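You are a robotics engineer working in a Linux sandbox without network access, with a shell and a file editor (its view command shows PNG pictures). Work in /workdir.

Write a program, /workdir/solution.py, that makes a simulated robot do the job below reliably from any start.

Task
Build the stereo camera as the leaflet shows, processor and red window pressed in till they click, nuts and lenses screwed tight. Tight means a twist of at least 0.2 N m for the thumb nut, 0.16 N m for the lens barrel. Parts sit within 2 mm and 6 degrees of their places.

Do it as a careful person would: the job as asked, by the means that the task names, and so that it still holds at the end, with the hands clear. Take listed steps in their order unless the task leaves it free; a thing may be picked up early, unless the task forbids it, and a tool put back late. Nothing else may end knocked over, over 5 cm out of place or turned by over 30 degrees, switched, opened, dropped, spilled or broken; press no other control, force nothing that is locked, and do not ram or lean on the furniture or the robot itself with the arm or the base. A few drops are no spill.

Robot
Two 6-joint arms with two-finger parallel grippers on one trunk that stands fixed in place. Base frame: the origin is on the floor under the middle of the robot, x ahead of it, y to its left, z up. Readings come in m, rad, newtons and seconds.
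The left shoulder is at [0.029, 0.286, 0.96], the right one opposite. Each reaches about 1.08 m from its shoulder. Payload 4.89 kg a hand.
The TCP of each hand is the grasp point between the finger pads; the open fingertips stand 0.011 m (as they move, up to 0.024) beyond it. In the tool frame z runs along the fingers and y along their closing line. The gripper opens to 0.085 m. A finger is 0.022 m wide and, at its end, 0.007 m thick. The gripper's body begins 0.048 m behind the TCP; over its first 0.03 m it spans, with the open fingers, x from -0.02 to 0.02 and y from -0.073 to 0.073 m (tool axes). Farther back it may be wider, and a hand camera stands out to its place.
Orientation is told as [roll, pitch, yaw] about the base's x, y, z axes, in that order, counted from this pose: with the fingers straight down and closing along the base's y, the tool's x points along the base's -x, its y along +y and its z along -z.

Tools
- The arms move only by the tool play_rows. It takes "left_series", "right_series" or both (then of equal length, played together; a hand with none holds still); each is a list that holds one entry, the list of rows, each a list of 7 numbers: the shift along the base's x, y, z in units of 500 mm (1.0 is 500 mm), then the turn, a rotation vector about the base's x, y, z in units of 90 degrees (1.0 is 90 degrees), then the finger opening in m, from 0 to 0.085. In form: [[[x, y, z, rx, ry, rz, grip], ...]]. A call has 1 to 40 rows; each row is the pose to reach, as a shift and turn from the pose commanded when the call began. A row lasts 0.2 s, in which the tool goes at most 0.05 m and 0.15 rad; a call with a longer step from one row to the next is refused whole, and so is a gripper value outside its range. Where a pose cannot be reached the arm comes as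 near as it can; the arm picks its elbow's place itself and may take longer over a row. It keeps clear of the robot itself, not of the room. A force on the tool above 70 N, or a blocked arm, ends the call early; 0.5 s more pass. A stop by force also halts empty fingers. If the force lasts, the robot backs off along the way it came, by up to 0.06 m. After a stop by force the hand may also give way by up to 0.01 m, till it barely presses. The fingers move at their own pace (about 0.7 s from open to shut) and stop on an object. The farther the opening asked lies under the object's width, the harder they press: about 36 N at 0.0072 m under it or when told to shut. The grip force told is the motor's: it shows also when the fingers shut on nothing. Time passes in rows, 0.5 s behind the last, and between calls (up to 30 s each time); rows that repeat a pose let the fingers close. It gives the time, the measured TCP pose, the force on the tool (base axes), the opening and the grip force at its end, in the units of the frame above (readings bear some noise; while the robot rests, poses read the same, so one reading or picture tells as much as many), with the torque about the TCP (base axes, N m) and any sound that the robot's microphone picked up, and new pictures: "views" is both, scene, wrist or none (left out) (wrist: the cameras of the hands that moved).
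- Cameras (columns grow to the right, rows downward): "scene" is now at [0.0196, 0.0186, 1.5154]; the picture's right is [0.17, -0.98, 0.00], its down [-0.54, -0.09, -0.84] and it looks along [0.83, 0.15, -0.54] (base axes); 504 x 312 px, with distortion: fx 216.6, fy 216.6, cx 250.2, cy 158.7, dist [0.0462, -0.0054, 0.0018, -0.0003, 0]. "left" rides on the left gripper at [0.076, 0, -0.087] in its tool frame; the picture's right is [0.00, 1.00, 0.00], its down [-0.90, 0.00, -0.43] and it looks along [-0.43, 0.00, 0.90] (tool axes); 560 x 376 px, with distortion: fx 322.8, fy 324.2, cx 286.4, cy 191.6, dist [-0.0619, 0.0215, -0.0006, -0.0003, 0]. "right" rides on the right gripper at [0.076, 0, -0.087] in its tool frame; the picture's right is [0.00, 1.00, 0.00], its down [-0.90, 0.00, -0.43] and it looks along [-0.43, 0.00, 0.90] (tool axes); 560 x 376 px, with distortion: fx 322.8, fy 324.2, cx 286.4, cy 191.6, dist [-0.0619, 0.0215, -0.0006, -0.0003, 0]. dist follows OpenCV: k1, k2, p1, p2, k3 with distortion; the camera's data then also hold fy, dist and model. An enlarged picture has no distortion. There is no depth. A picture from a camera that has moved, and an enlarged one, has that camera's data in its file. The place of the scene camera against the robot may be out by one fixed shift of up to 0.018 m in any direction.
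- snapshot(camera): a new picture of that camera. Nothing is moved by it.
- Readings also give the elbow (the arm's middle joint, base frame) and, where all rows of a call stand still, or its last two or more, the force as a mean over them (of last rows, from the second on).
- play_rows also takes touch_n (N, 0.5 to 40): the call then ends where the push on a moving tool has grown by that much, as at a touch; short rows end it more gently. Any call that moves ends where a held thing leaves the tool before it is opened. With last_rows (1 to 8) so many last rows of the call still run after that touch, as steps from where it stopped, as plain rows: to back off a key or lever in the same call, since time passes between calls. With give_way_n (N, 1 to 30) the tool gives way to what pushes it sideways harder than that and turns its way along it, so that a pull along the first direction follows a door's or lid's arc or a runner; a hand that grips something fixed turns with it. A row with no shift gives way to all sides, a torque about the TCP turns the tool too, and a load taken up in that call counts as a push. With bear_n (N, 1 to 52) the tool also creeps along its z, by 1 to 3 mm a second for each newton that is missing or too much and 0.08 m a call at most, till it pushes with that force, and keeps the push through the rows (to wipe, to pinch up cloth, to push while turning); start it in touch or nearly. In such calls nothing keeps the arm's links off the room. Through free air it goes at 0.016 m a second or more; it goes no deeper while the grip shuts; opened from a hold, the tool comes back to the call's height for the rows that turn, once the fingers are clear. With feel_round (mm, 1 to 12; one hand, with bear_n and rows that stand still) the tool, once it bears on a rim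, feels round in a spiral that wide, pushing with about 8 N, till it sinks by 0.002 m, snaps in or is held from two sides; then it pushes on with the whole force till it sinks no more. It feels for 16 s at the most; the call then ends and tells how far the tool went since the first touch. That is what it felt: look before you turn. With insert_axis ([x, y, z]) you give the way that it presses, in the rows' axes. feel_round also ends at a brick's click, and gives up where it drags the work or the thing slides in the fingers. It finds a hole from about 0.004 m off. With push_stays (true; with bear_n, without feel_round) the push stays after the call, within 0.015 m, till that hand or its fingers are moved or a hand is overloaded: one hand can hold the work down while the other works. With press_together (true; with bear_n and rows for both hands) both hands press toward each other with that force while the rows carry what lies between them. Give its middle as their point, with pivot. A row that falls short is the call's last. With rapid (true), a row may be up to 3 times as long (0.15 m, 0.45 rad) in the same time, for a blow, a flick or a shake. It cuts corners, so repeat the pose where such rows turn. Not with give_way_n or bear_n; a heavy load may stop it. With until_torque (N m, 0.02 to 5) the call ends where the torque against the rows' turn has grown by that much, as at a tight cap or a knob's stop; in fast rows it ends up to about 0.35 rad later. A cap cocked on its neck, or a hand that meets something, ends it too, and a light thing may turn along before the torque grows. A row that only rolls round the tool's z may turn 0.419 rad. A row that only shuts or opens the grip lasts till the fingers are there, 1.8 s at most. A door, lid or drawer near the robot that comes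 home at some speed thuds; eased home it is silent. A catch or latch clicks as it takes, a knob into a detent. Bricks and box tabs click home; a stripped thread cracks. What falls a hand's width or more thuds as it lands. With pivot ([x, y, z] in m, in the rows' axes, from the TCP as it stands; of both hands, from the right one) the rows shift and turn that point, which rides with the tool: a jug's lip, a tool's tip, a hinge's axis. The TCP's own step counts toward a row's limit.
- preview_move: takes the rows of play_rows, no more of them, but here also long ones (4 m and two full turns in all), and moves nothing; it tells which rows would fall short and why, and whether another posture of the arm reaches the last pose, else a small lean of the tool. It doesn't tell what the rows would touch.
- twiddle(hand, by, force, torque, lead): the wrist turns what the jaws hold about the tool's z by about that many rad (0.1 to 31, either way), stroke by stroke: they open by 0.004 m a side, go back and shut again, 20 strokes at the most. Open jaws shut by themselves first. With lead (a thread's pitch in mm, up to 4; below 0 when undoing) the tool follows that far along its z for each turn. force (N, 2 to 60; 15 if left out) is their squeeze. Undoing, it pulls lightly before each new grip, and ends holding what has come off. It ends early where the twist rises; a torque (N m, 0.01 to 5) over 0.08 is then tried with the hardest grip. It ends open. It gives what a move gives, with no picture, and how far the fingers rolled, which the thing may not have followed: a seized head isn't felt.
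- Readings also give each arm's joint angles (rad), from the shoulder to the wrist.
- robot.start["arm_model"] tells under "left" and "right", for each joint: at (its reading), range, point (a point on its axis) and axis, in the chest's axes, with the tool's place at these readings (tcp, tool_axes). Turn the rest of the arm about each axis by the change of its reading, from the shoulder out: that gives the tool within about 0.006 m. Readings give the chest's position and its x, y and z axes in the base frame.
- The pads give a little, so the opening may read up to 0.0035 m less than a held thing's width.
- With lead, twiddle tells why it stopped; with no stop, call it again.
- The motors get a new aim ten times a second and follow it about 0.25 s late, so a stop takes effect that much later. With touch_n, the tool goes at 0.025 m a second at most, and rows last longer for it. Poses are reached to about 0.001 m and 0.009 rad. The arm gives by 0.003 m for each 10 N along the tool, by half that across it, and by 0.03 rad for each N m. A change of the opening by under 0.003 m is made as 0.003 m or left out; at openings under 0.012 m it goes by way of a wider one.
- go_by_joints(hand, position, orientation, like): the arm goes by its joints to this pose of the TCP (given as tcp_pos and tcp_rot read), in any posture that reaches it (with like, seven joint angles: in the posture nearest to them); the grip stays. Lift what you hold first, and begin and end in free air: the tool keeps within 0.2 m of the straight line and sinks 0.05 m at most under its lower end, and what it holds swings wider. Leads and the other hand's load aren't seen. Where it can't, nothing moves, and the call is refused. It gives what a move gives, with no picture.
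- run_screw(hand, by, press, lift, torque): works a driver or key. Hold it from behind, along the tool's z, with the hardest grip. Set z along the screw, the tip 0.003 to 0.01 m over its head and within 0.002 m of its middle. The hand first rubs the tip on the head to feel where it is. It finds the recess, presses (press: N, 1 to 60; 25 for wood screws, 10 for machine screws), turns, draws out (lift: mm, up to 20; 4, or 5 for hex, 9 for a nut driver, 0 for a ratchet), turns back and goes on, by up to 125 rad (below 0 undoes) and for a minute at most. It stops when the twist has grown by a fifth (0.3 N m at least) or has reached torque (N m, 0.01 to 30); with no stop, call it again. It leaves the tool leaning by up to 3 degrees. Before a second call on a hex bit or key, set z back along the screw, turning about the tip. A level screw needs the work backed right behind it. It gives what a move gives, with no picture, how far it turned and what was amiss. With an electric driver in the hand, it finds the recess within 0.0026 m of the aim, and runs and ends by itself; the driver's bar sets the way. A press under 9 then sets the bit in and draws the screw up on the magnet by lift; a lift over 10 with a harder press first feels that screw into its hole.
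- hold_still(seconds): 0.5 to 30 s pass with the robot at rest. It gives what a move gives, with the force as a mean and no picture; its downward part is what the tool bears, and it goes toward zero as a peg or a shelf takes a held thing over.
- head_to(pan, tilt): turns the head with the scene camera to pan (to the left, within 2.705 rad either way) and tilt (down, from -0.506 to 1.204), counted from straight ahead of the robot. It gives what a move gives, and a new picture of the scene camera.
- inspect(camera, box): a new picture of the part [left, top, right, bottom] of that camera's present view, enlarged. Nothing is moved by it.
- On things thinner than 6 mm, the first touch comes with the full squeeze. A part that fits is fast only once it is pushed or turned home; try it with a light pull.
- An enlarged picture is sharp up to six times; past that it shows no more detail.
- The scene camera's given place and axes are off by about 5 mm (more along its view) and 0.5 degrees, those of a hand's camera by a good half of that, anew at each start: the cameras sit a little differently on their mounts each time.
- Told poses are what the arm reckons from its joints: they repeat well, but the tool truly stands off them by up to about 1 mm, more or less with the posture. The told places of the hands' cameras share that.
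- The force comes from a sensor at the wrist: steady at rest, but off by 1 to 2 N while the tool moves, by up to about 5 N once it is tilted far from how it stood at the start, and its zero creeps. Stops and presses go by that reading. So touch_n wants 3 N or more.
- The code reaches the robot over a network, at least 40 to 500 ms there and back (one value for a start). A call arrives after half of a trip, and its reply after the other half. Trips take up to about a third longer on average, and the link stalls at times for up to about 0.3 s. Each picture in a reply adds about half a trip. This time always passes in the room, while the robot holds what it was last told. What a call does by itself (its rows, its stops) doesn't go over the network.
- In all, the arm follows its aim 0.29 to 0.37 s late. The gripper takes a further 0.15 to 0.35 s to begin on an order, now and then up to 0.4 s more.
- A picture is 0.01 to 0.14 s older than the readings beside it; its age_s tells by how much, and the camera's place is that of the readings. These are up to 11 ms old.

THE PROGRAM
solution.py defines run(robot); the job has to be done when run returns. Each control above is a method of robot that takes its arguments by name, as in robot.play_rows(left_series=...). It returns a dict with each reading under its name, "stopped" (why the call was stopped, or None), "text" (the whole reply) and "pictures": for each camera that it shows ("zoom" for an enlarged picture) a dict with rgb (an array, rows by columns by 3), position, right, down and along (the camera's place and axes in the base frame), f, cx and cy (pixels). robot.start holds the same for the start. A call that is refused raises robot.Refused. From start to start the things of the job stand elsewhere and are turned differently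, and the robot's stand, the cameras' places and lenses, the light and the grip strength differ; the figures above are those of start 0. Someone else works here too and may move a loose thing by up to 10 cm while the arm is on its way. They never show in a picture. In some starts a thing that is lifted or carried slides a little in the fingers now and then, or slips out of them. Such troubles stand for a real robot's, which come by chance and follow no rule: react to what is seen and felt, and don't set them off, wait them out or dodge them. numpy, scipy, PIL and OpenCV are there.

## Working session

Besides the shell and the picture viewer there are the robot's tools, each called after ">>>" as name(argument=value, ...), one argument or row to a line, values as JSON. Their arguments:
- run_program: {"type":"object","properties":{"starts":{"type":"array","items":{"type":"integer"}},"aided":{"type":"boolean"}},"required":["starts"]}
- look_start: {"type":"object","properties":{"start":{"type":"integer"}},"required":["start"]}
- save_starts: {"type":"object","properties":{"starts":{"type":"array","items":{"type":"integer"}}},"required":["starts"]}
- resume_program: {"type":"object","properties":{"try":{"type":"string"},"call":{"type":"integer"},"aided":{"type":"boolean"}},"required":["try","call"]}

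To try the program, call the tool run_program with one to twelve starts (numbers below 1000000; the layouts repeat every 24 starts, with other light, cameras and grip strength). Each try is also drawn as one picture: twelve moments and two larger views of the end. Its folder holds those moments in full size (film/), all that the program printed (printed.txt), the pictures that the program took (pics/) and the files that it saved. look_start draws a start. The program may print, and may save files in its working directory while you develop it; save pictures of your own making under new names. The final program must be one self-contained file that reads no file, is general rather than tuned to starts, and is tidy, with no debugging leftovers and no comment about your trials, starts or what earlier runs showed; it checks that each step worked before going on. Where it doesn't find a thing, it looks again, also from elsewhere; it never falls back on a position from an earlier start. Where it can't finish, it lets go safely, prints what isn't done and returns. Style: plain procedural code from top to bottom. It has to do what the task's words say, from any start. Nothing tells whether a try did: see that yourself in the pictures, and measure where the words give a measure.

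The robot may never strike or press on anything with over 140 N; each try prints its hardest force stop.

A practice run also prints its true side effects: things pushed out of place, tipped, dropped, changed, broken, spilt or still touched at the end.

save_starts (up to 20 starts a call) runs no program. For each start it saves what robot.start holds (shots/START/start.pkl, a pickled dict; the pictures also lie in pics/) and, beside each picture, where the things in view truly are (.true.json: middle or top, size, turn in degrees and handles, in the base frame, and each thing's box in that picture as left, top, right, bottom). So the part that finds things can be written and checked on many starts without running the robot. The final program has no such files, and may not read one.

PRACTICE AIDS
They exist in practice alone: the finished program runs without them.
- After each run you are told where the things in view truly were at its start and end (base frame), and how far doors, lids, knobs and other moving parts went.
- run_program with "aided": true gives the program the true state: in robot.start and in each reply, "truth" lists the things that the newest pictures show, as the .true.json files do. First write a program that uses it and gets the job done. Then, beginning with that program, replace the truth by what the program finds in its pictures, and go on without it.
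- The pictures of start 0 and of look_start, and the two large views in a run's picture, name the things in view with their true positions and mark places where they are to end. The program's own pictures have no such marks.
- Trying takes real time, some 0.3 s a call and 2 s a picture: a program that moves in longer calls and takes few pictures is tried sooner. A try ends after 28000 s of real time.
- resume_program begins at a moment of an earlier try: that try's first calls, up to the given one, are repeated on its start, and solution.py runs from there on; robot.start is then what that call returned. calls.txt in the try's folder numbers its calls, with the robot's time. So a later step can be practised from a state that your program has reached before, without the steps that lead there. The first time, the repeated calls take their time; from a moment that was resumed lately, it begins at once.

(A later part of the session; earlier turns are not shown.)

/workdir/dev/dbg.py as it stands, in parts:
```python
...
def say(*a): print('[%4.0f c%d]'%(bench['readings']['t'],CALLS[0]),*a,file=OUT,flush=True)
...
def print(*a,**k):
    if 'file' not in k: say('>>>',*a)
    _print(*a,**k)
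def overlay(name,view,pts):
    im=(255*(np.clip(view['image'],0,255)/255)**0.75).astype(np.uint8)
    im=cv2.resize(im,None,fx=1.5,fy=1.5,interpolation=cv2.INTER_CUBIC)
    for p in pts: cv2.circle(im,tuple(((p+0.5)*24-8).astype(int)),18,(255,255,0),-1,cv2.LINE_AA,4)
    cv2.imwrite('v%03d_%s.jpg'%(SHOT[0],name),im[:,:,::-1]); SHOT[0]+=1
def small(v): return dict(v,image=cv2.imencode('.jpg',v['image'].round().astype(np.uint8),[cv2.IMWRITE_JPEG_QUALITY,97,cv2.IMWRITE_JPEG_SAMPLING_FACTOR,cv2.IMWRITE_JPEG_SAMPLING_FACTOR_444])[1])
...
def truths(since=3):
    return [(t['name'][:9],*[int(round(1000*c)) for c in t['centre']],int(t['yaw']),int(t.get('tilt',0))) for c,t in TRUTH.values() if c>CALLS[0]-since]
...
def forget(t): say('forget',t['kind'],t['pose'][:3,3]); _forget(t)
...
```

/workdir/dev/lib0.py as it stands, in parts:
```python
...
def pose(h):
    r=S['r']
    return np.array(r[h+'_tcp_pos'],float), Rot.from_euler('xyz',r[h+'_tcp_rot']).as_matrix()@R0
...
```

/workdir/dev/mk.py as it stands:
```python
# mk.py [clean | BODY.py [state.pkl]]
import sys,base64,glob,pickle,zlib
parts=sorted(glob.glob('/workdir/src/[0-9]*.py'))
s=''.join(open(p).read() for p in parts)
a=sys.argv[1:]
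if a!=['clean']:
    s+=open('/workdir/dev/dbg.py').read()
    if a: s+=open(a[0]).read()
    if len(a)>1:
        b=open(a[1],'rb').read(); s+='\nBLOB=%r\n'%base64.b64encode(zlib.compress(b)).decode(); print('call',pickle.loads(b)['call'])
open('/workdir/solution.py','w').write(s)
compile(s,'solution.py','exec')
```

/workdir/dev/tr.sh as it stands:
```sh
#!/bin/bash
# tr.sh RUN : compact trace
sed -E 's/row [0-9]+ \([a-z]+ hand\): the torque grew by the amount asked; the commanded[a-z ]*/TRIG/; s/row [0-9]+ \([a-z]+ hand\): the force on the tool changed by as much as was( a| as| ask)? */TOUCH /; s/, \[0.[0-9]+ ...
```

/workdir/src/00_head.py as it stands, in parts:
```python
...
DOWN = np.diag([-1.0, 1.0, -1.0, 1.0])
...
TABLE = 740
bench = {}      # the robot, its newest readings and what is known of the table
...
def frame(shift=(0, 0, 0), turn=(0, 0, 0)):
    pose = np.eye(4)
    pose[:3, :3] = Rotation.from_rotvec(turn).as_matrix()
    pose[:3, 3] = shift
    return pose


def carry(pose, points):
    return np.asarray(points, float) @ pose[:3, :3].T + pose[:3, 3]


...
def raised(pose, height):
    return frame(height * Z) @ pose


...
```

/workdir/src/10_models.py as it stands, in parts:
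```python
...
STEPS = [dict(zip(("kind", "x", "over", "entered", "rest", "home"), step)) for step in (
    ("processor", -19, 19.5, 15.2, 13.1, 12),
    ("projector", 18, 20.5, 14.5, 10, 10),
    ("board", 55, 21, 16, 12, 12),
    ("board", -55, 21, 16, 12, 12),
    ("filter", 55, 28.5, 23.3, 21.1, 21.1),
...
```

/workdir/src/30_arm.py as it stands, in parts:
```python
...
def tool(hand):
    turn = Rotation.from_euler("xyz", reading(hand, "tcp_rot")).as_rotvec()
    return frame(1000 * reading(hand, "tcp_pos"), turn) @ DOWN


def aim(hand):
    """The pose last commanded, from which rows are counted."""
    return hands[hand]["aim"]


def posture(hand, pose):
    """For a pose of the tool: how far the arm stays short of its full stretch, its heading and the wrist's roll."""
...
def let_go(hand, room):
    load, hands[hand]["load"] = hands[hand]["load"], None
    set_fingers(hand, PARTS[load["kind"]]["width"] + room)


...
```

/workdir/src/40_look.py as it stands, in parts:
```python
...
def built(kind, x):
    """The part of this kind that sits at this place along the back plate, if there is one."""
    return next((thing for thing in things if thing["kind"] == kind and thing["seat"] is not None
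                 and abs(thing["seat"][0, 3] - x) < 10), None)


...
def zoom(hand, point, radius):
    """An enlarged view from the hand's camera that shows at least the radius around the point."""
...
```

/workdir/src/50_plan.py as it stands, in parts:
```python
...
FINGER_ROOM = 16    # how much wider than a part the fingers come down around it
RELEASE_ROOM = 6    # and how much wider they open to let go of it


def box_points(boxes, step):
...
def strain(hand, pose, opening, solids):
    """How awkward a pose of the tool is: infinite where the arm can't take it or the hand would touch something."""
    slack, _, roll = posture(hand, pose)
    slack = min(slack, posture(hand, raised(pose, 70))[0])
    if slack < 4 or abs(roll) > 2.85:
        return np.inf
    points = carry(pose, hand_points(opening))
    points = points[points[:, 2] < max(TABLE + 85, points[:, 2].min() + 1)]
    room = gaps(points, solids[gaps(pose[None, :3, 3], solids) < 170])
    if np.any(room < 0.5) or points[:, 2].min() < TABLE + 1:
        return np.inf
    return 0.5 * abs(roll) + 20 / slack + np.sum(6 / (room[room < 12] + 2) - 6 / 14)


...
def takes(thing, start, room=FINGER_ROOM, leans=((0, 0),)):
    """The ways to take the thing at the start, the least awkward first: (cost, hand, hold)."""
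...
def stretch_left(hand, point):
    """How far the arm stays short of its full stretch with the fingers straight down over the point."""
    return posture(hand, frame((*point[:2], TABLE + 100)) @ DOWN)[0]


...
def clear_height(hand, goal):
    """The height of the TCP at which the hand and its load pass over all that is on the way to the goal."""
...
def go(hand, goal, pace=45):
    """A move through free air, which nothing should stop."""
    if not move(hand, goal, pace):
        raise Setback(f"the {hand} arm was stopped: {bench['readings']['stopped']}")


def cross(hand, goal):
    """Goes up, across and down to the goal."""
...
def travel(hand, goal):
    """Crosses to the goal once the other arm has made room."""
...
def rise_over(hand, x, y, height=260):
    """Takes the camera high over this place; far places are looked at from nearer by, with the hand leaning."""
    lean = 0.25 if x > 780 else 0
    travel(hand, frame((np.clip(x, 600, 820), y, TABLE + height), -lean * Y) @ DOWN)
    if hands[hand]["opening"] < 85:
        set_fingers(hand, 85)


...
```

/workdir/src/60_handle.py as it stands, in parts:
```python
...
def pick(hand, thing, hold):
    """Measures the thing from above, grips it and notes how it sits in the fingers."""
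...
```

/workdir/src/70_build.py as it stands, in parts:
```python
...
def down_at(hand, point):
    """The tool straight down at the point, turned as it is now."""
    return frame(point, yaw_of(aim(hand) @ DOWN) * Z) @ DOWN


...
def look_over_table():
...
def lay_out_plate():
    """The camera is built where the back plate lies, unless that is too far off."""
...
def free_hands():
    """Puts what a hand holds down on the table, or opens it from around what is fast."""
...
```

View /workdir/pics/m2.png

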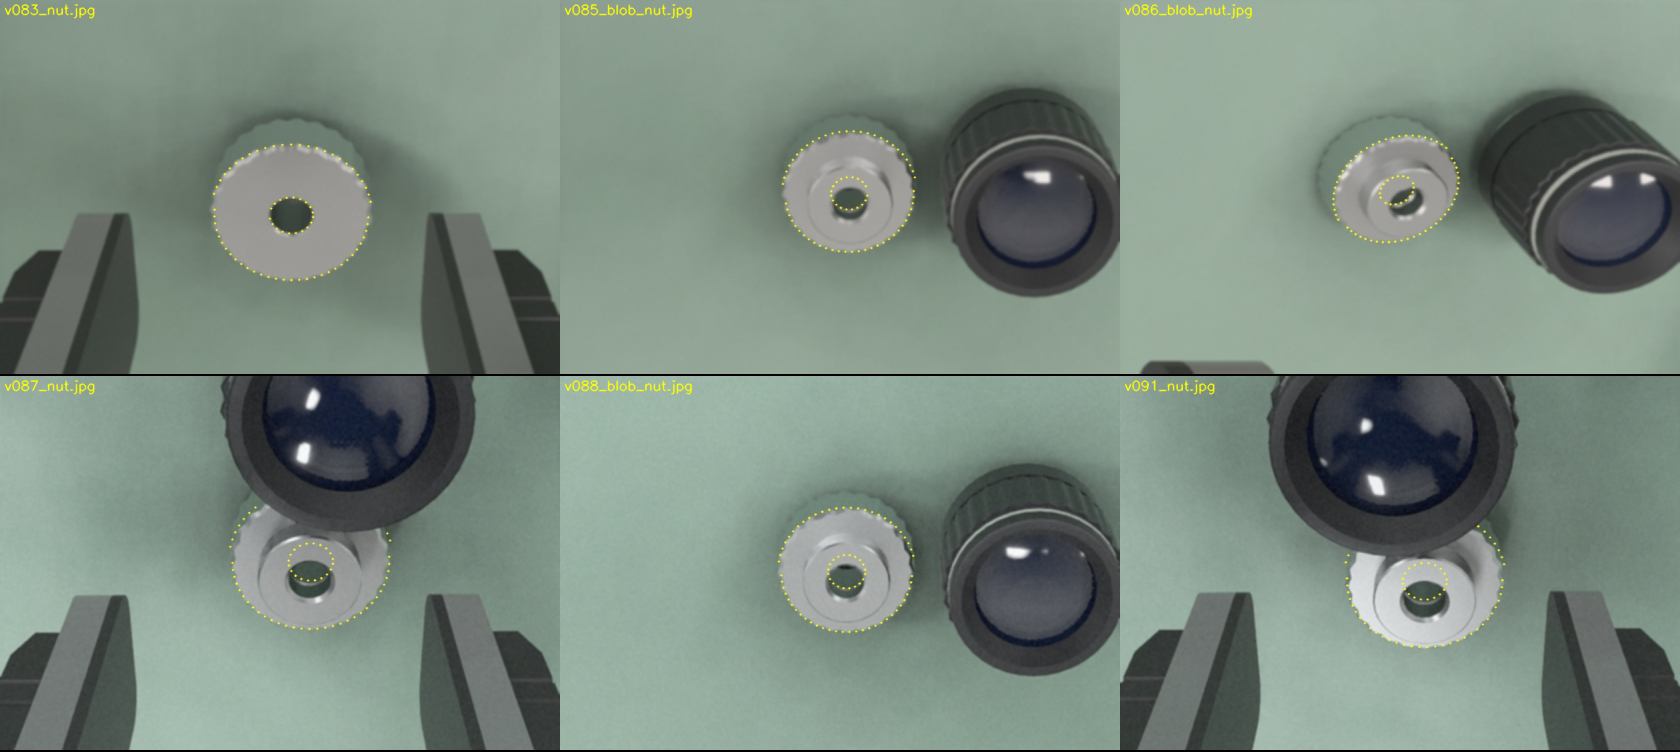

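View /workdir/pics/m1.png

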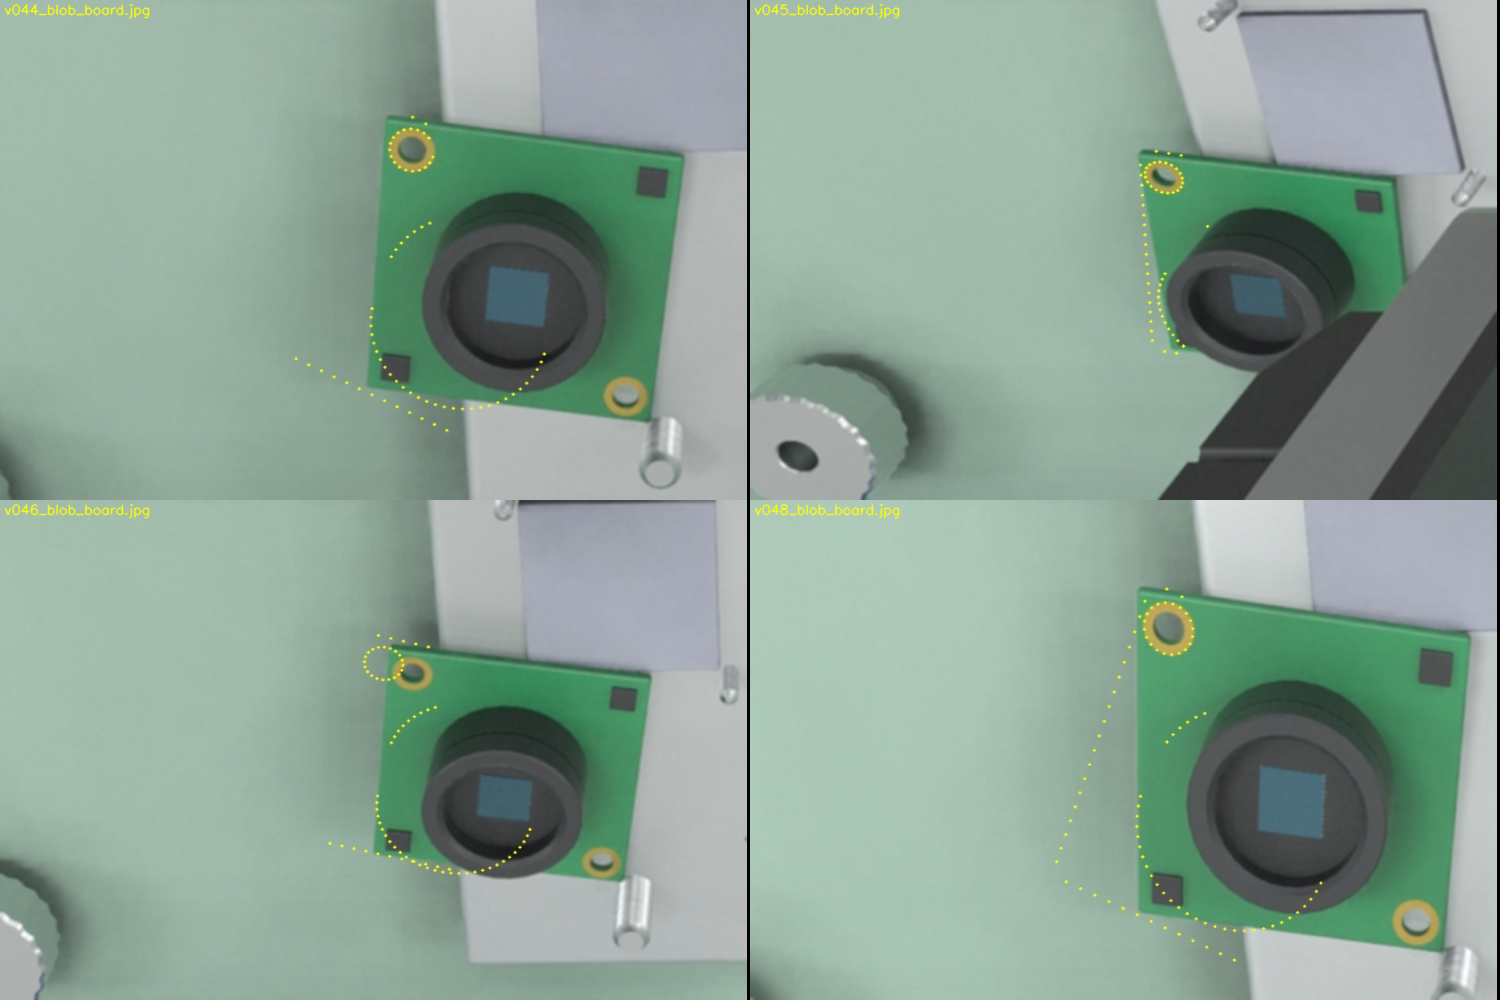

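```bash
cd /workdir && for d in runs/0[12][0-9]_* runs/03*; do [ -f $d/trace.txt ] && grep -E 'slipped|has slid|not where it was' $d/trace.txt | sed -E 's/ +/ /g' | awk -v d=$(basename $d) '{print d, $0}' | head -4; done | cut -c1-120; W=200 dev/tr.sh 031_start0 | sed -n '/step 0/,/step 1/p' | head -50
```

```text
024_start8 [ 86 c58] >>> Setback: the processor has slid in the fingers
024_start8 [ 122 c77] >>> Setback: the processor has slid in the fingers
024_start8 [ 751 c415] >>> Setback: the sensor board is not where it was
024_start9 [ 522 c297] >>> Setback: the back plate is not where it was
024_start9 [ 917 c502] >>> Setback: the front cover is not where it was
031_start0 [ 89 c59] >>> Setback: the processor has slid in the fingers
031_start0 [ 127 c77] >>> Setback: the processor slipped out of the fingers
031_start0 [ 471 c258] >>> Setback: the thumb nut is not where it was
031_start10 [ 429 c236] >>> Setback: the front cover has slid in the fingers
031_start10 [ 676 c342] >>> Setback: the thumb nut slipped out of the fingers
031_start10 [ 700 c356] >>> Setback: the thumb nut is not where it was
031_start10 [ 726 c372] >>> Setback: the thumb nut is not where it was
031_start11 [ 62 c50] >>> Setback: the processor is not where it was
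031_start11 [ 291 c183] >>> Setback: the filter cell slipped out of the fingers
031_start5 [ 316 c210] >>> Setback: the front cover has slid in the fingers
031_start5 [ 348 c227] >>> Setback: the front cover slipped out of the fingers
031_start7 [ 79 c57] >>> Setback: the processor slipped out of the fingers
031_start7 [ 260 c157] >>> Setback: the sensor board slipped out of the fingers
031_start7 [ 500 c323] >>> Setback: the thumb nut is not where it was
031_start7 [ 586 c369] >>> Setback: the thumb nut slipped out of the fingers
[ 68 c48] === step 0 processor -19
[ 68 c48] pick ('left', 'processor', ([804.69, 389.47]), 'lean 0.00', 'posture', ([180.98, 0.14, 1.09]))
[ 74 c51] see 15 processor share 0.98 n 106 d [ 0.53 0.13 -0.04] [-0.04 -0.06 -0.03] at [805.23 389.41 739.96]
[ 81 c55] see 16 processor share 1.00 n 40 d [-0.19 0.33 0.09] [0.02 0.01 0.12] at [805.17 389.79 740.05]
[ 89 c58] see 17 plate share 1.00 n 254 d [-1.45 1.45 -0.17] [ 0.07 -0.14 0.26] at [842.96 52.09 739.83]
[ 89 c59] see 18 processor share 1.00 n 41 d [-0.09 -0.73 -0.38] [ 0.05 0.04 -0.18] at [873.31 80.77 775.37]
[ 89 c59] >>> Setback: the processor has slid in the fingers
[ 89 c59] take_stock 
[ 89 c59] set_down ('left', ([920., 180.]), '-71')
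[ 99 c62] left {'touch_n': 4} p [920.2 179.9 774.1] F [ 0.6 -0.4 1.3] T [0.04 0.09 0.03] gap 15.8/35 TOUCH load [-95.52 114.61 2.12] roll 0.46
[ 99 c62] let_go p [920.2 179.9 774.1] F [ 0.6 -0.4 1.3] T [0.04 0.09 0.03] gap 15.8/35 TOUCH load [-95.52 114.61 2.12]
[ 109 c66] look_around ('left', ([814.4, 81.6, 999.8]))
[ 109 c67] truth [('back plat', 843, 52, 752, -71, 0), ('sensor bo', 708, 435, 747, 56, 0), ('filter ce', 609, 216, 747, 58, 0), ('sensor bo', 803, -385, 747, -24, 0), ('filter ce', 737, -379, 747, -1
[ 109 c67] === step 0 processor -19
[ 109 c67] pick ('left', 'processor', ([919.86, 179.94]), 'lean 0.00', 'posture', ([32.4 , -0.12, 0.45]))
[ 114 c70] see 19 processor share 0.99 n 106 d [-0.08 0.24 0.18] [-0.04 -0.02 0.01] at [920.06 180.1 740.18]
[ 120 c74] see 20 processor share 1.00 n 39 d [ 0.18 -0.07 0.08] [ 0.02 -0. 0.61] at [920.05 179.9 740.26]
[ 125 c76] left {} p [874.7 83. 807.9] F [0.2 0.1 0.3] T [0.01 0.01 0.01] gap 0.0/29 row 10 (left hand): the held thing left the tool; the commanded pose load [-18.61 40.09 36.63] roll 0.57
[ 125 c76] let_go p [874.7 83. 807.9] F [0.2 0.1 0.3] T [0.01 0.01 0.01] gap 0.0/29 row 10 (left hand): the held thing left the tool; the commanded pose load [-18.61 40.09 36.63]
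[ 127 c77] forget processor [874.65 82.9 776.46]
[ 127 c77] >>> Setback: the processor slipped out of the fingers
[ 127 c77] take_stock 
[ 134 c80] look_around ('left', ([ 814.7, 83.1, 1000. ]))
[ 134 c82] blob 21 [881. 93.] 518 -> processor [880.35 91.49] 113 [('processor', 0.75), ('lens', 0.29), ('board', 0.24)]
[ 134 c82] truth [('back plat', 843, 52, 752, -71, 0), ('sensor bo', 708, 435, 747, 56, 0), ('filter ce', 609, 216, 747, 58, 0), ('sensor bo', 803, -385, 747, -24, 0), ('filter ce', 737, -379, 747, -1
[ 134 c82] === step 0 processor -19
[ 134 c82] pick ('left', 'processor', ([880.35, 91.49]), 'lean 0.00', 'posture', ([41.34, -0.23, 0.63]))
[ 140 c85] see 22 processor share 0.99 n 87 d [ 0.13 -0.36 -0.05] [0.03 0.03 0.17] at [880.62 91.75 739.95]
[ 146 c89] see 23 processor share 1.00 n 20 d [-0.32 -0.47 -0.02] [-0. -0. 0.2] at [881.18 91.64 739.93]
[ 150 c92] see 24 plate share 1.00 n 252 d [-0.15 -0.11 -0.07] [ 0.02 -0.1 -0.01] at [842.8 52.2 739.93]
[ 150 c93] see 25 processor share 1.00 n 40 d [0.01 0.38 0.22] [-0.15 -0.01 -0. ] at [874.43 83.08 776.25]
[ 157 c97] see 26 processor share 1.00 n 39 d [0.02 0.41 0.27] [-0.11 0.01 0.01] at [835.9 70.07 759.3 ]
[ 160 c98] let_go p [835.7 70.1 786.1] F [-0.1 -0.2 0.3] T [ 0.05 -0.01 0. ] gap 15.8/36 load [-19.11 -0.24 13.73]
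[ 162 c99] confirm ('processor', 13.1)
[ 166 c102] see 27 plate share 1.00 n 198 d [ 0.26 -0.12 -0.19] [-0. -0.01 0.01] at [842.78 51.91 739.81]
[ 166 c102] see 28 processor share 0.98 n 53 d [-0.02 0.07 0.02] [ 0.2 0.03 -0.17] at [836.48 69.82 752.93]
[ 166 c102] truth [('back plat', 843, 52, 752, -71, 0), ('sensor bo', 708, 435, 747, 56, 0), ('filter ce', 609, 216, 747, 58, 0), ('sensor bo', 803, -385, 747, -24, 0), ('filter ce', 737, -379, 747, -
[ 172 c105] left {'touch_n': 3} p [836.7 69.7 795.9] F [ 0. -0.1 1.6] T [0.03 0. 0.01] gap 0.0/29 TOUCH roll 0.60
[ 176 c106] left {'bear_n': 20} p [837. 69.9 794.5] F [-4.7 1.9 20.5] T [0.12 0.25 0.01] gap 0.0/26 snap roll 0.60
[ 177 c107] confirm ('processor', 12)
[ 181 c110] see 29 plate share 1.00 n 211 d [-0.14 -0.25 -0.23] [-0.04 -0.01 0.04] at [842.5 51.96 739.77]
[ 181 c110] see 30 processor share 1.00 n 53 d [ 0.04 -0.1 -0.02] [ 0.27 0.09 -0.17] at [836.34 69.98 751.74]
[ 181 c110] truth [('back plat', 843, 52, 752, -71, 0), ('sensor bo', 708, 435, 747, 56, 0), ('filter ce', 609, 216, 747, 58, 0), ('sensor bo', 803, -385, 747, -24, 0), ('filter ce', 737, -379, 747, -
[ 181 c110] === step 1 projector 18
```

```bash
cd /workdir && W=200 dev/tr.sh 031_start7 | awk '/c208\]/{f=1} f' | grep -v -E 'until_torque|truth|look_around' | head -130 | cut -c1-170 | grep -v -E "see .*share (1.00|0.9)" ; python3 -c "
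import json,glob
print(open('/workdir/'+glob.glob('shots/0/**/*.true.json',recursive=True)[0]).read()[:900])"
```

```text
[ 336 c210] blob 51 [812. 170.] 52 -> None None None [('board', 0.64), ('board', 0.57), ('processor', 0.34)]
[ 339 c213] blob 52 [816. 170.] 58 -> None None None [('processor', 0.23), ('board', 0.21), ('board', 0.18)]
[ 343 c216] blob 53 [820. 170.] 40 -> None None None [('processor', 0.32), ('lens', 0.19), ('board', 0.17)]
[ 347 c219] blob 54 [821. 169.] 66 -> None None None [('board', 0.24), ('lens', 0.22), ('board', 0.2)]
[ 351 c222] blob 55 [816. 170.] 117 -> None None None [('board', 0.28), ('board', 0.24), ('lens', 0.18)]
[ 354 c225] blob 56 [813. 170.] 110 -> None None None [('board', 0.49), ('board', 0.4), ('nut', 0.23)]
[ 354 c225] survey (-70, 'board')
[ 358 c228] blob 57 [860. 142.] 429 -> None None None [('board', 0.06), ('board', 0.05), ('processor', 0.0)]
[ 358 c229] blob 58 [815. 170.] 93 -> None None None [('board', 0.21), ('nut', 0.19), ('lens', 0.19)]
[ 362 c232] blob 59 [817. 170.] 69 -> None None None [('processor', 0.29), ('window', 0.18), ('lens', 0.16)]
[ 366 c235] blob 60 [861. 168.] 353 -> None None None [('processor', 0.0), ('processor', 0.0), ('board', 0.0)]
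[ 372 c240] blob 61 [819. 170.] 135 -> None None None [('board', 0.22), ('filter', 0.18), ('processor', 0.15)]
[ 376 c243] blob 62 [816. 170.] 151 -> None None None [('board', 0.3), ('board', 0.2), ('processor', 0.2)]
[ 389 c251] blob 63 [870. 44.] 205 -> None None None [('processor', 0.0), ('processor', 0.0), ('board', 0.0)]
[ 398 c257] >>> Setback: no sensor board is to be seen
[ 398 c257] take_stock 
[ 400 c259] === step 3 board -55
[ 400 c259] survey (0, 'board')
[ 423 c275] blob 64 [813. 171.] 97 -> None None None [('board', 0.46), ('processor', 0.31), ('board', 0.23)]
[ 427 c278] blob 65 [816. 170.] 96 -> None None None [('board', 0.35), ('lens', 0.17), ('board', 0.16)]
[ 431 c281] blob 66 [820. 168.] 41 -> None None None [('lens', 0.24), ('window', 0.21), ('board', 0.2)]
[ 438 c286] blob 67 [817. 170.] 132 -> None None None [('board', 0.26), ('processor', 0.19), ('board', 0.16)]
[ 441 c289] blob 68 [814. 170.] 124 -> None None None [('board', 0.43), ('processor', 0.19), ('board', 0.17)]
[ 441 c289] survey (70, 'board')
[ 445 c292] blob 69 [813. 170.] 78 -> None None None [('board', 0.59), ('board', 0.5), ('processor', 0.36)]
[ 449 c295] blob 70 [816. 170.] 66 -> None None None [('board', 0.22), ('board', 0.2), ('nut', 0.2)]
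[ 453 c298] blob 71 [818. 170.] 42 -> None None None [('processor', 0.32), ('lens', 0.19), ('board', 0.18)]
[ 456 c301] blob 72 [821. 170.] 55 -> None None None [('board', 0.19), ('window', 0.15), ('processor', 0.14)]
[ 460 c304] blob 73 [816. 170.] 133 -> None None None [('board', 0.25), ('board', 0.21), ('lens', 0.13)]
[ 464 c307] blob 74 [814. 170.] 122 -> board [817.87 180.4 ] -7 [('board', 0.66), ('board', 0.4), ('nut', 0.18)]
[ 464 c307] make_room board
[ 464 c307] pick ('left', 'cover', ([914.89, 144.91]), 'lean 0.00', 'posture', ([28.05, -0.16, -1.41]))
[ 479 c314] set_down ('left', ([920., 200.]), '-90')
[ 490 c318] left {'touch_n': 4} p [919.8 199.7 765.7] F [-0.2 0.2 0.6] T [-0.05 -0.08 0. ] gap 54.0/32 TOUCH load [-191.96 10.77 0.41] roll -1.47
[ 490 c318] let_go p [919.8 199.7 765.7] F [-0.2 0.2 0.6] T [-0.05 -0.08 0. ] gap 54.0/32 TOUCH load [-191.96 10.77 0.41]
[ 492 c319] make_room board
[ 492 c319] pick ('left', 'nut', ([852.31, 98.5 ]), 'lean 0.00', 'posture', ([70.9 , -0.23, -0.03]))
[ 500 c323] see 77 nut share 0.13 n 76 d [-1.41 -6.25 -0.01] [ 0.01 -0. 0. ] at [850.89 92.25 739.99]
[ 500 c323] forget nut [852.31 98.5 740. ]
[ 500 c323] >>> Setback: the thumb nut is not where it was
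[ 500 c323] take_stock 
[ 507 c326] left {} p [ 792.6 98.9 1000.1] F [-0.4 0.4 -0.9] T [-0.05 -0.09 -0.04] gap 85.2/0 thud roll 0.26
[ 507 c327] forget cover [919.64 200.03 740. ]
[ 507 c327] === step 3 board -55
[ 507 c327] make_room board
[ 507 c327] >>> Setback: neither hand can get at the sensor board or its place
[ 507 c327] take_stock 
[ 510 c330] blob 78 [791. 97.] 7721 -> cover [800.12 98.69] 0 [('cover', 0.98), ('cover', 0.81), ('plate', 0.17)]
[ 510 c330] === step 3 board -55
[ 510 c330] make_room board
[ 510 c330] pick ('left', 'cover', ([800.12, 98.69]), 'lean 0.00', 'posture', ([96.29, -0.23, 0.24]))
[ 524 c337] set_down ('left', ([880., 60.]), '60')
[ 534 c341] left {'touch_n': 4} p [892.8 82. 775.3] F [-0.2 0.1 0.5] T [ 0.01 -0.03 0.02] gap 54.0/31 TOUCH load [-150.55 150.54 9.56] roll 1.29
[ 534 c341] let_go p [892.8 82. 775.3] F [-0.2 0.1 0.5] T [ 0.01 -0.03 0.02] gap 54.0/31 TOUCH load [-150.55 150.54 9.56]
[ 536 c342] make_room board
[ 536 c342] >>> Setback: neither hand can get at the sensor board or its place
[ 536 c342] take_stock 
[ 545 c347] blob 81 [851. 101.] 326 -> nut [852.31 99.2 ] -0 [('nut', 0.96), ('lens', 0.3), ('window', 0.25)]
[ 545 c347] === step 3 board -55
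[ 545 c347] make_room board
[ 545 c347] pick ('left', 'nut', ([852.31, 99.2 ]), 'lean 0.00', 'posture', ([71.12, -0.23, -0.3 ]))
[ 557 c354] see 83 nut share 0.85 n 75 d [ 0.2 -0.09 -0.01] [ 0. -0. -0.] at [852.69 99.38 739.98]
[ 557 c354] set_down ('left', ([800., 100.]), '-0')
[ 567 c358] left {'touch_n': 4} p [799.9 100.3 767.9] F [-0.2 0.2 0.9] T [-0.01 -0.07 0. ] gap 26.0/32 TOUCH load [-70.95 108.86 0.16] roll -0.28
[ 567 c358] let_go p [799.9 100.3 767.9] F [-0.2 0.2 0.9] T [-0.01 -0.07 0. ] gap 26.0/32 TOUCH load [-70.95 108.86 0.16]
[ 569 c359] make_room board
[ 569 c359] pick ('left', 'nut', ([799.99, 100.28]), 'lean 0.00', 'posture', ([120.39, -0.24, -0.02]))
[ 582 c367] see 85 nut share 0.84 n 77 d [0.46 0.27 0. ] [ 0.02 -0.01 0. ] at [800.28 100.51 739.95]
[ 582 c367] set_down ('left', ([720., 40.]), '-0')
[ 584 c368] left {} p [799.7 100. 815.2] F [-0.2 0. 0. ] T [ 0. -0.03 -0.03] gap 0.0/24 row 7 (left hand): the held thing left the tool; the commanded pose i load [-70.35
[ 584 c368] let_go p [799.7 100. 815.2] F [-0.2 0. 0. ] T [ 0. -0.03 -0.03] gap 0.0/24 row 7 (left hand): the held thing left the tool; the commanded pose i load [-70.35 
[ 586 c369] forget nut [799.58 100.01 786.95]
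[ 586 c369] >>> Setback: the thumb nut slipped out of the fingers
[ 586 c369] take_stock 
[ 593 c374] blob 86 [797. 67.] 72 -> None None None [('nut', 0.24), ('lens', 0.21), ('filter', 0.17)]
[ 593 c374] === step 3 board -55
[ 593 c374] make_room board
[ 593 c374] >>> Setback: neither hand can get at the sensor board or its place
[ 593 c374] take_stock 
[ 597 c377] blob 87 [798. 65.] 37 -> None None None [('processor', 0.23), ('filter', 0.2), ('nut', 0.16)]
[ 597 c377] === step 3 board -55
[ 597 c377] make_room board
[ 597 c377] >>> Setback: neither hand can get at the sensor board or its place
[ 603 c379] >>> Not done: sensor board, filter cell, filter cell, front cover, thumb nut, thumb nut, red window, lens barrel, lens barrel
[ 603 c379] cpu 51
{"time_s": 0.0, "things": [{"name": "back plate", "centre": [0.843, 0.052, 0.752], "size": [0.258, 0.058, 0.024], "yaw": -71.0, "tilt": 0, "foot_top_z": [0.74, 0.764], "box": [245, 194, 297, 209]}, {"name": "sensor board", "centre": [0.708, 0.435, 0.747], "size": [0.041, 0.041, 0.014], "yaw": 56.0, "tilt": 0, "foot_top_z": [0.74, 0.754], "box": [183, 208, 194, 217]}, {"name": "filter cell", "centre": [0.609, 0.216, 0.747], "size": [0.018, 0.018, 0.014], "yaw": 58.0, "tilt": 0, "foot_top_z": [0.74, 0.754], "box": [225, 232, 229, 238]}, {"name": "sensor board", "centre": [0.803, -0.385, 0.747], "size": [0.041, 0.041, 0.014], "yaw": -24.0, "tilt": 0, "foot_top_z": [0.74, 0.754], "box": [360, 216, 370, 226]}, {"name": "filter cell", "centre": [0.737, -0.379, 0.747], "size": [0.018, 0.018, 0.014], "yaw": -157.0, "tilt": 0, "foot_top_z": [0.74, 0.754], "box": [365, 228, 370, 234]}, {"name": "d
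```

```bash
cd /workdir && W=250 dev/tr.sh 031_start6 | sed -n '/step 9/,/step 10/p' | grep -v truth | cut -c1-170; for s in 3 4 5 8 11; do W=250 dev/tr.sh 031_start$s | sed -n '/step 9/,/step 10/p' | grep -E "let_go.*load|bear_n|touch_n" | tail -3| cut -c1-170; done; W=250 dev/tr.sh 031_start8 | sed -n '/step 7/,$p' | grep -E 'step|TRIG|see.*(plate|cover)' | cut -c1-170
```

```text
[ 606 c343] === step 9 window 18
[ 606 c343] pick ('right', 'window', ([ 649.93, -155.45]), 'lean 0.00', 'posture', ([281.2 , 0.21, 0.05]))
[ 615 c347] see 84 window share 1.00 n 87 d [ 0.64 -0.19 -0.02] [-0.01 0.04 -0. ] at [ 650.58 -155.64 739.98]
[ 620 c351] see 85 window share 1.00 n 77 d [ 0.1 0.13 -0. ] [0. 0.02 0. ] at [ 650.68 -155.51 739.98]
[ 626 c354] see 86 cover share 0.95 n 186 d [-0.47 0.05 0.09] [-0.07 -0.01 0.1 ] at [783.25 17.1 750.09]
[ 626 c355] see 87 window share 0.99 n 77 d [ 0.02 -0.02 -0.06] [-0.09 0.08 0. ] at [790.86 26.5 799.92]
[ 631 c359] see 88 window share 1.00 n 77 d [ 0.02 -0. -0.04] [-0.05 0.04 -0. ] at [783.89 -0.8 785.54]
[ 633 c360] let_go p [783.2 -1.1 811.1] F [ 0.8 0.4 -0.3] T [ 0.06 -0.16 0.02] gap 21.7/27 load [17.82 -0.53 39.99]
[ 635 c361] right {} p [783.3 -1.3 810. ] F [-0.9 0. 0.1] T [ 0. -0.14 0.02] gap 27.6/0 snap roll 0.99
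[ 635 c361] confirm ('window', 39)
[ 638 c364] see 89 cover share 1.00 n 96 d [-0.3 -0.19 0.23] [ 0. -0.03 0.05] at [783.05 17.4 750.23]
[ 638 c364] see 90 window share 1.00 n 87 d [-0.02 0.18 -0.12] [0. 0.15 0. ] at [783.42 -0.51 779.13]
[ 644 c367] right {'touch_n': 3} p [783.6 -1. 819.2] F [-0.5 -0.4 0.3] T [ 0.12 -0.06 -0.01] gap 0.0/20 TOUCH roll 0.99
[ 647 c368] right {'bear_n': 20} p [783.7 -1. 818.9] F [-6. -3. 20.1] T [ 0. 0.04 -0.01] gap 0.0/16 roll 0.99
[ 648 c369] confirm ('window', 37.9)
[ 651 c372] see 91 cover share 1.00 n 98 d [0.21 0.48 0.18] [-0. -0.02 0.01] at [783.53 17.2 750.18]
[ 651 c372] see 92 window share 1.00 n 87 d [0.36 0.29 0.22] [-0.05 0.1 -0. ] at [783.99 -0.33 778.3 ]
[ 651 c372] === step 10 lens 55
[ 842 c391] let_go p [796.2 127.3 810.2] F [-0.3 -0.5 0.1] T [-0.06 0.02 0.01] gap 21.5/25 load [17.98 -0.28 39.3 ]
[ 855 c398] left {'touch_n': 3} p [796.6 127.1 819.4] F [0.4 0.6 0.9] T [-0.09 0.06 0.01] gap 0.0/15 TOUCH roll -1.09
[ 858 c399] left {'bear_n': 20} p [796.9 127.2 818.1] F [-1.8 1. 19.2] T [0.09 0.07 0.01] gap 0.0/15 snap roll -1.09
[ 668 c366] let_go p [794.8 97. 810.7] F [ 1.6 -0.7 1. ] T [ 0.01 0.17 -0.02] gap 21.6/44 load [17.92 -0.41 39.23]
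[ 679 c373] left {'touch_n': 3} p [795.5 96.5 818.5] F [ 1.1 -0.6 1.4] T [ 0.06 0.17 -0.01] gap 0.0/34 TOUCH roll -1.17
[ 682 c374] left {'bear_n': 20} p [795.7 96.9 816.9] F [-3.7 1.5 19.9] T [ 0.07 0.3 -0.02] gap 0.0/33 snap roll -1.17
[ 715 c402] let_go p [814.4 49.5 810.5] F [-0.2 -0.5 0.6] T [-0.01 -0.07 0. ] gap 22.0/38 load [18.48 0.06 39.19]
[ 726 c409] left {'touch_n': 3} p [814.5 49.1 819.1] F [0.4 0.3 0.9] T [-0.02 0.08 0.02] gap 0.0/28 TOUCH roll -0.77
[ 728 c410] left {'bear_n': 20} p [814.6 49. 817.7] F [-5. 2.1 20.5] T [0.09 0.16 0.02] gap 0.0/28 snap roll -0.76
[ 789 c381] let_go p [792.4 75.6 810.2] F [-0.1 -0.9 0.4] T [ 0.12 -0.01 0.02] gap 22.1/43 load [18.05 -0.14 39.36]
[ 802 c388] right {'touch_n': 3} p [792.6 75.4 819.3] F [ 0. -1.4 1.6] T [ 0.23 -0.01 0.01] gap 0.0/33 TOUCH roll 0.85
[ 805 c389] right {'bear_n': 20} p [792.6 75.2 817.7] F [-4.3 -3.8 19.7] T [0.09 0.12 0.02] gap 0.0/33 snap roll 0.85
[ 750 c392] let_go p [816.3 26.4 810. ] F [-0.2 -0.4 0.5] T [ 0.08 -0.01 0.01] gap 21.8/24 load [17.97 -0.43 39.67]
[ 762 c399] right {'touch_n': 3} p [816.3 27.1 818.1] F [-0.3 0. 0.7] T [ 0.03 -0.06 0.02] gap 0.0/15 TOUCH roll 1.02
[ 765 c400] right {'bear_n': 20} p [816.3 27.3 816.9] F [-5.5 -3.1 21. ] T [-0.03 0.08 0.01] gap 0.0/15 snap roll 1.02
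[ 424 c231] === step 7 nut 113
[ 445 c242] see 70 plate share 1.00 n 43 d [-0.16 -0.07 0.03] [-0.01 -0.03 0.03] at [791.79 59.11 740.03]
[ 461 c252] see 73 plate share 1.00 n 33 d [ 0.01 -0.12 0.05] [-0.03 -0.04 -0.03] at [791.91 59.12 740.05]
[ 568 c286] left {'until_torque': 0.22, 'bear_n': 12.98} p [795.9 172.1 785.5] F [-0.5 -0.9 -0.4] T [-0.16 -0.05 -0.2 ] gap 25.7/42 TRIG0.13
[ 578 c290] left {'until_torque': 0.32, 'bear_n': 12.83} p [796.3 172.2 784.2] F [-1. 0.1 1. ] T [-0.14 0. -0.15] gap 25.7/43 TRIG-0.03
[ 584 c294] see 75 plate share 1.00 n 40 d [ 0.01 -0.71 0.04] [-0.02 -0.02 0.07] at [792.06 59.19 740.04]
[ 590 c298] see 77 cover share 0.95 n 459 d [-0.66 0.77 -0.14] [ 0.03 -0.04 -0.11] at [791.26 58.55 749.86]
[ 590 c298] === step 8 nut -113
[ 613 c309] see 80 plate share 1.00 n 36 d [ 0.65 -0.12 0.17] [-0.02 0.18 -0.03] at [791.41 59.2 740.17]
[ 630 c319] see 83 plate share 1.00 n 35 d [-0.22 -0.36 0.19] [-0.05 0.21 -0.08] at [791.76 58.96 740.19]
[ 752 c361] see 85 plate share 1.00 n 42 d [-0.25 0.27 0.1 ] [-0.05 0.12 0.07] at [790.93 58.19 740.1 ]
[ 759 c365] see 87 cover share 0.99 n 441 d [-1.33 0.02 -0.1 ] [-0.02 0. -0.09] at [790.84 56.88 749.9 ]
[ 759 c365] === step 9 window 18
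[ 780 c375] see 90 cover share 0.95 n 163 d [ 0.78 -0.66 0.05] [ 0.13 0.03 -0.04] at [791.53 57.64 750.05]
[ 795 c385] see 93 cover share 0.90 n 155 d [-0.14 -0.01 0.15] [ 0.04 0.05 -0.05] at [791.54 57.5 750.15]
[ 811 c393] see 95 cover share 0.90 n 146 d [-0.03 0.04 0.16] [0.03 0.06 0.01] at [791.5 57.47 750.16]
[ 811 c393] === step 10 lens 55
[ 838 c405] see 99 cover share 0.86 n 160 d [ 0.26 -0.36 -0.24] [ 0.1 0.16 -0.14] at [791.87 57.71 749.76]
[ 854 c415] see 102 cover share 0.99 n 77 d [ 0.64 -0.02 -0.08] [-0.17 0.13 0.04] at [791.92 58.35 749.92]
[ 934 c441] left {'until_torque': 0.18, 'bear_n': 12.96} p [794.7 112.9 822.5] F [-0.5 0.7 1.8] T [-0.03 -0.04 -0.19] gap 32.3/43 TRIG0.19
[ 943 c445] left {'until_torque': 0.28, 'bear_n': 12.75} p [794.6 113.1 821.3] F [-0.4 0. 1.6] T [ 0.09 -0.01 -0.3 ] gap 32.3/43 TRIG0.09
[ 949 c449] see 104 cover share 0.35 n 60 d [0.18 4.2 0. ] [ 0.01 -0.02 -6.5 ] at [787.67 58.67 750. ]
[ 956 c453] see 106 cover share 0.17 n 227 d [-0.14 -0.19 0.01] [-0. -0. -4.11] at [792.05 58.16 750.01]
[ 956 c453] see 107 cover share 0.96 n 227 d [ 0.4 9.29 -0.05] [ 0.01 0.02 -9.16] at [782.6 59.1 749.95]
[ 956 c453] === step 11 lens -55
[ 981 c464] see 110 cover share 0.93 n 137 d [ 0.29 0.09 -0.29] [ 0.19 -0.11 0.27] at [782.57 59.4 749.71]
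[ 997 c474] see 113 cover share 0.93 n 41 d [-0.53 0.05 -0. ] [ 0. -0.01 -0.05] at [782.41 58.89 750. ]
[1089 c508] see 115 cover share 0.89 n 19 d [ 1.04 -6.98 0.01] [ 0.02 0.01 -6.83] at [789.47 58.59 750.01]
[1096 c512] see 117 cover share 0.98 n 101 d [-2.16 0.18 -0.04] [ 0. -0.01 0.01] at [788.63 56.6 749.96]
```

```bash
cd /workdir && cp -r src src_old2 && python3 - <<'E'
import re
def sub(f,a,b):
    s=open(f).read(); assert s.count(a)==1,(f,a,s.count(a)); open(f,'w').write(s.replace(a,b))
sub('src/50_plan.py',"slack = min(slack, posture(hand, raised(pose, 70))[0])","slack = min(slack, posture(hand, raised(pose, HIGHEST - pose[2, 3]))[0])")
sub('src/50_plan.py',"RELEASE_ROOM = 6    # and how much wider they open to let go of it\n","RELEASE_ROOM = 6    # and how much wider they open to let go of it\nHIGHEST = TABLE + 130   # the TCP has to get this high over any place that it works at\n")
sub('src/50_plan.py',"frame((*point[:2], TABLE + 100)) @ DOWN)[0]","frame((*point[:2], HIGHEST)) @ DOWN)[0]")
E
cat > dev/b_drop.py <<'E'
def body(robot):
    import os
    rng=np.random.default_rng(int(abs(robot.start['left_tcp_pos'][0])*1e4))
    if not things: look_over_table(); lay_out_plate()
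    DATA=[]
    todo=[t for t in things if t['seat'] is None and t['kind'] not in ('cover','plate')]
    covered=built('cover',0) is not None
    for thing in todo:
        try:
            kind=thing['kind']
            onwork=(kind in ('nut','window','lens'))==covered and rng.random()<0.75
            ways=takes(thing,thing['pose'],leans=((0,0),) if onwork else ((0.5,0),(-0.5,0)))
            if onwork:
                x=[s['x'] for s in STEPS if s['kind']==kind]; at=carry(bench['work'],(rng.choice(x)+rng.uniform(-22,22),rng.uniform(-25,25),0))
                ways=[w for w in ways if stretch_left(w[1],at)>10]
            if not ways: continue
            _,hand,hold=ways[0]
            pick(hand,thing,hold)
            if onwork:
                g=down_at(hand,at); g[2,3]=clear_height(hand,g); travel(hand,g)
            else:
                a=aim(hand); at=a[:3,3].copy(); s=-np.sign((a[:3,2]@np.cross(Z,a[:3,1]))) 
                go(hand,raised(a,45),18); a=aim(hand)
                up=np.sign(a[2,0])   # camera side high?
                g=a@frame(turn=(rng.uniform(1.0,1.5) if up<0 else -rng.uniform(0.9,1.1))*Y*-1)
                if g[2,2]>-0.35: g=a@frame(turn=(rng.uniform(1.0,1.4) if up<0 else -rng.uniform(0.9,1.1))*Y)
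                say('lean',a[:3,2],g[:3,2]); go(hand,g,18)
            let_go(hand,FINGER_ROOM); forget(thing); go(hand,raised(aim(hand),60))
            views=[]
            for dx,dy in ((-60,-90),(-10,0),(-60,90)):
                rise_over(hand,at[0]+dx,at[1]+dy,170)
                v=zoom(hand,(*at[:2],TABLE+15),80); views.append((small(v),tool(hand)))
                overlay('drop_'+kind,v,[])
            say('drop',kind,onwork,at,[t for t in truths(1) if t[-1] or np.hypot(t[1]-at[0],t[2]-at[1])<60])
            DATA.append(dict(kind=kind,at=at,hand=hand,views=views,onwork=onwork,truth=[t for c,t in TRUTH.values() if c==CALLS[0]],things=[dict(t) for t in things],work=bench['work']))
        except Setback as e:
            print('Setback',e); free_hands()
    pickle.dump(DATA,open('drops.pkl','wb'))
E
python3 dev/mk.py dev/b_drop.py; ls runs/031_start{3,4,6,8}/state_07*
```

```text
runs/031_start3/state_07_c227.pkl
runs/031_start4/state_07_c215.pkl
runs/031_start6/state_07_c208.pkl
runs/031_start8/state_07_c231.pkl
```

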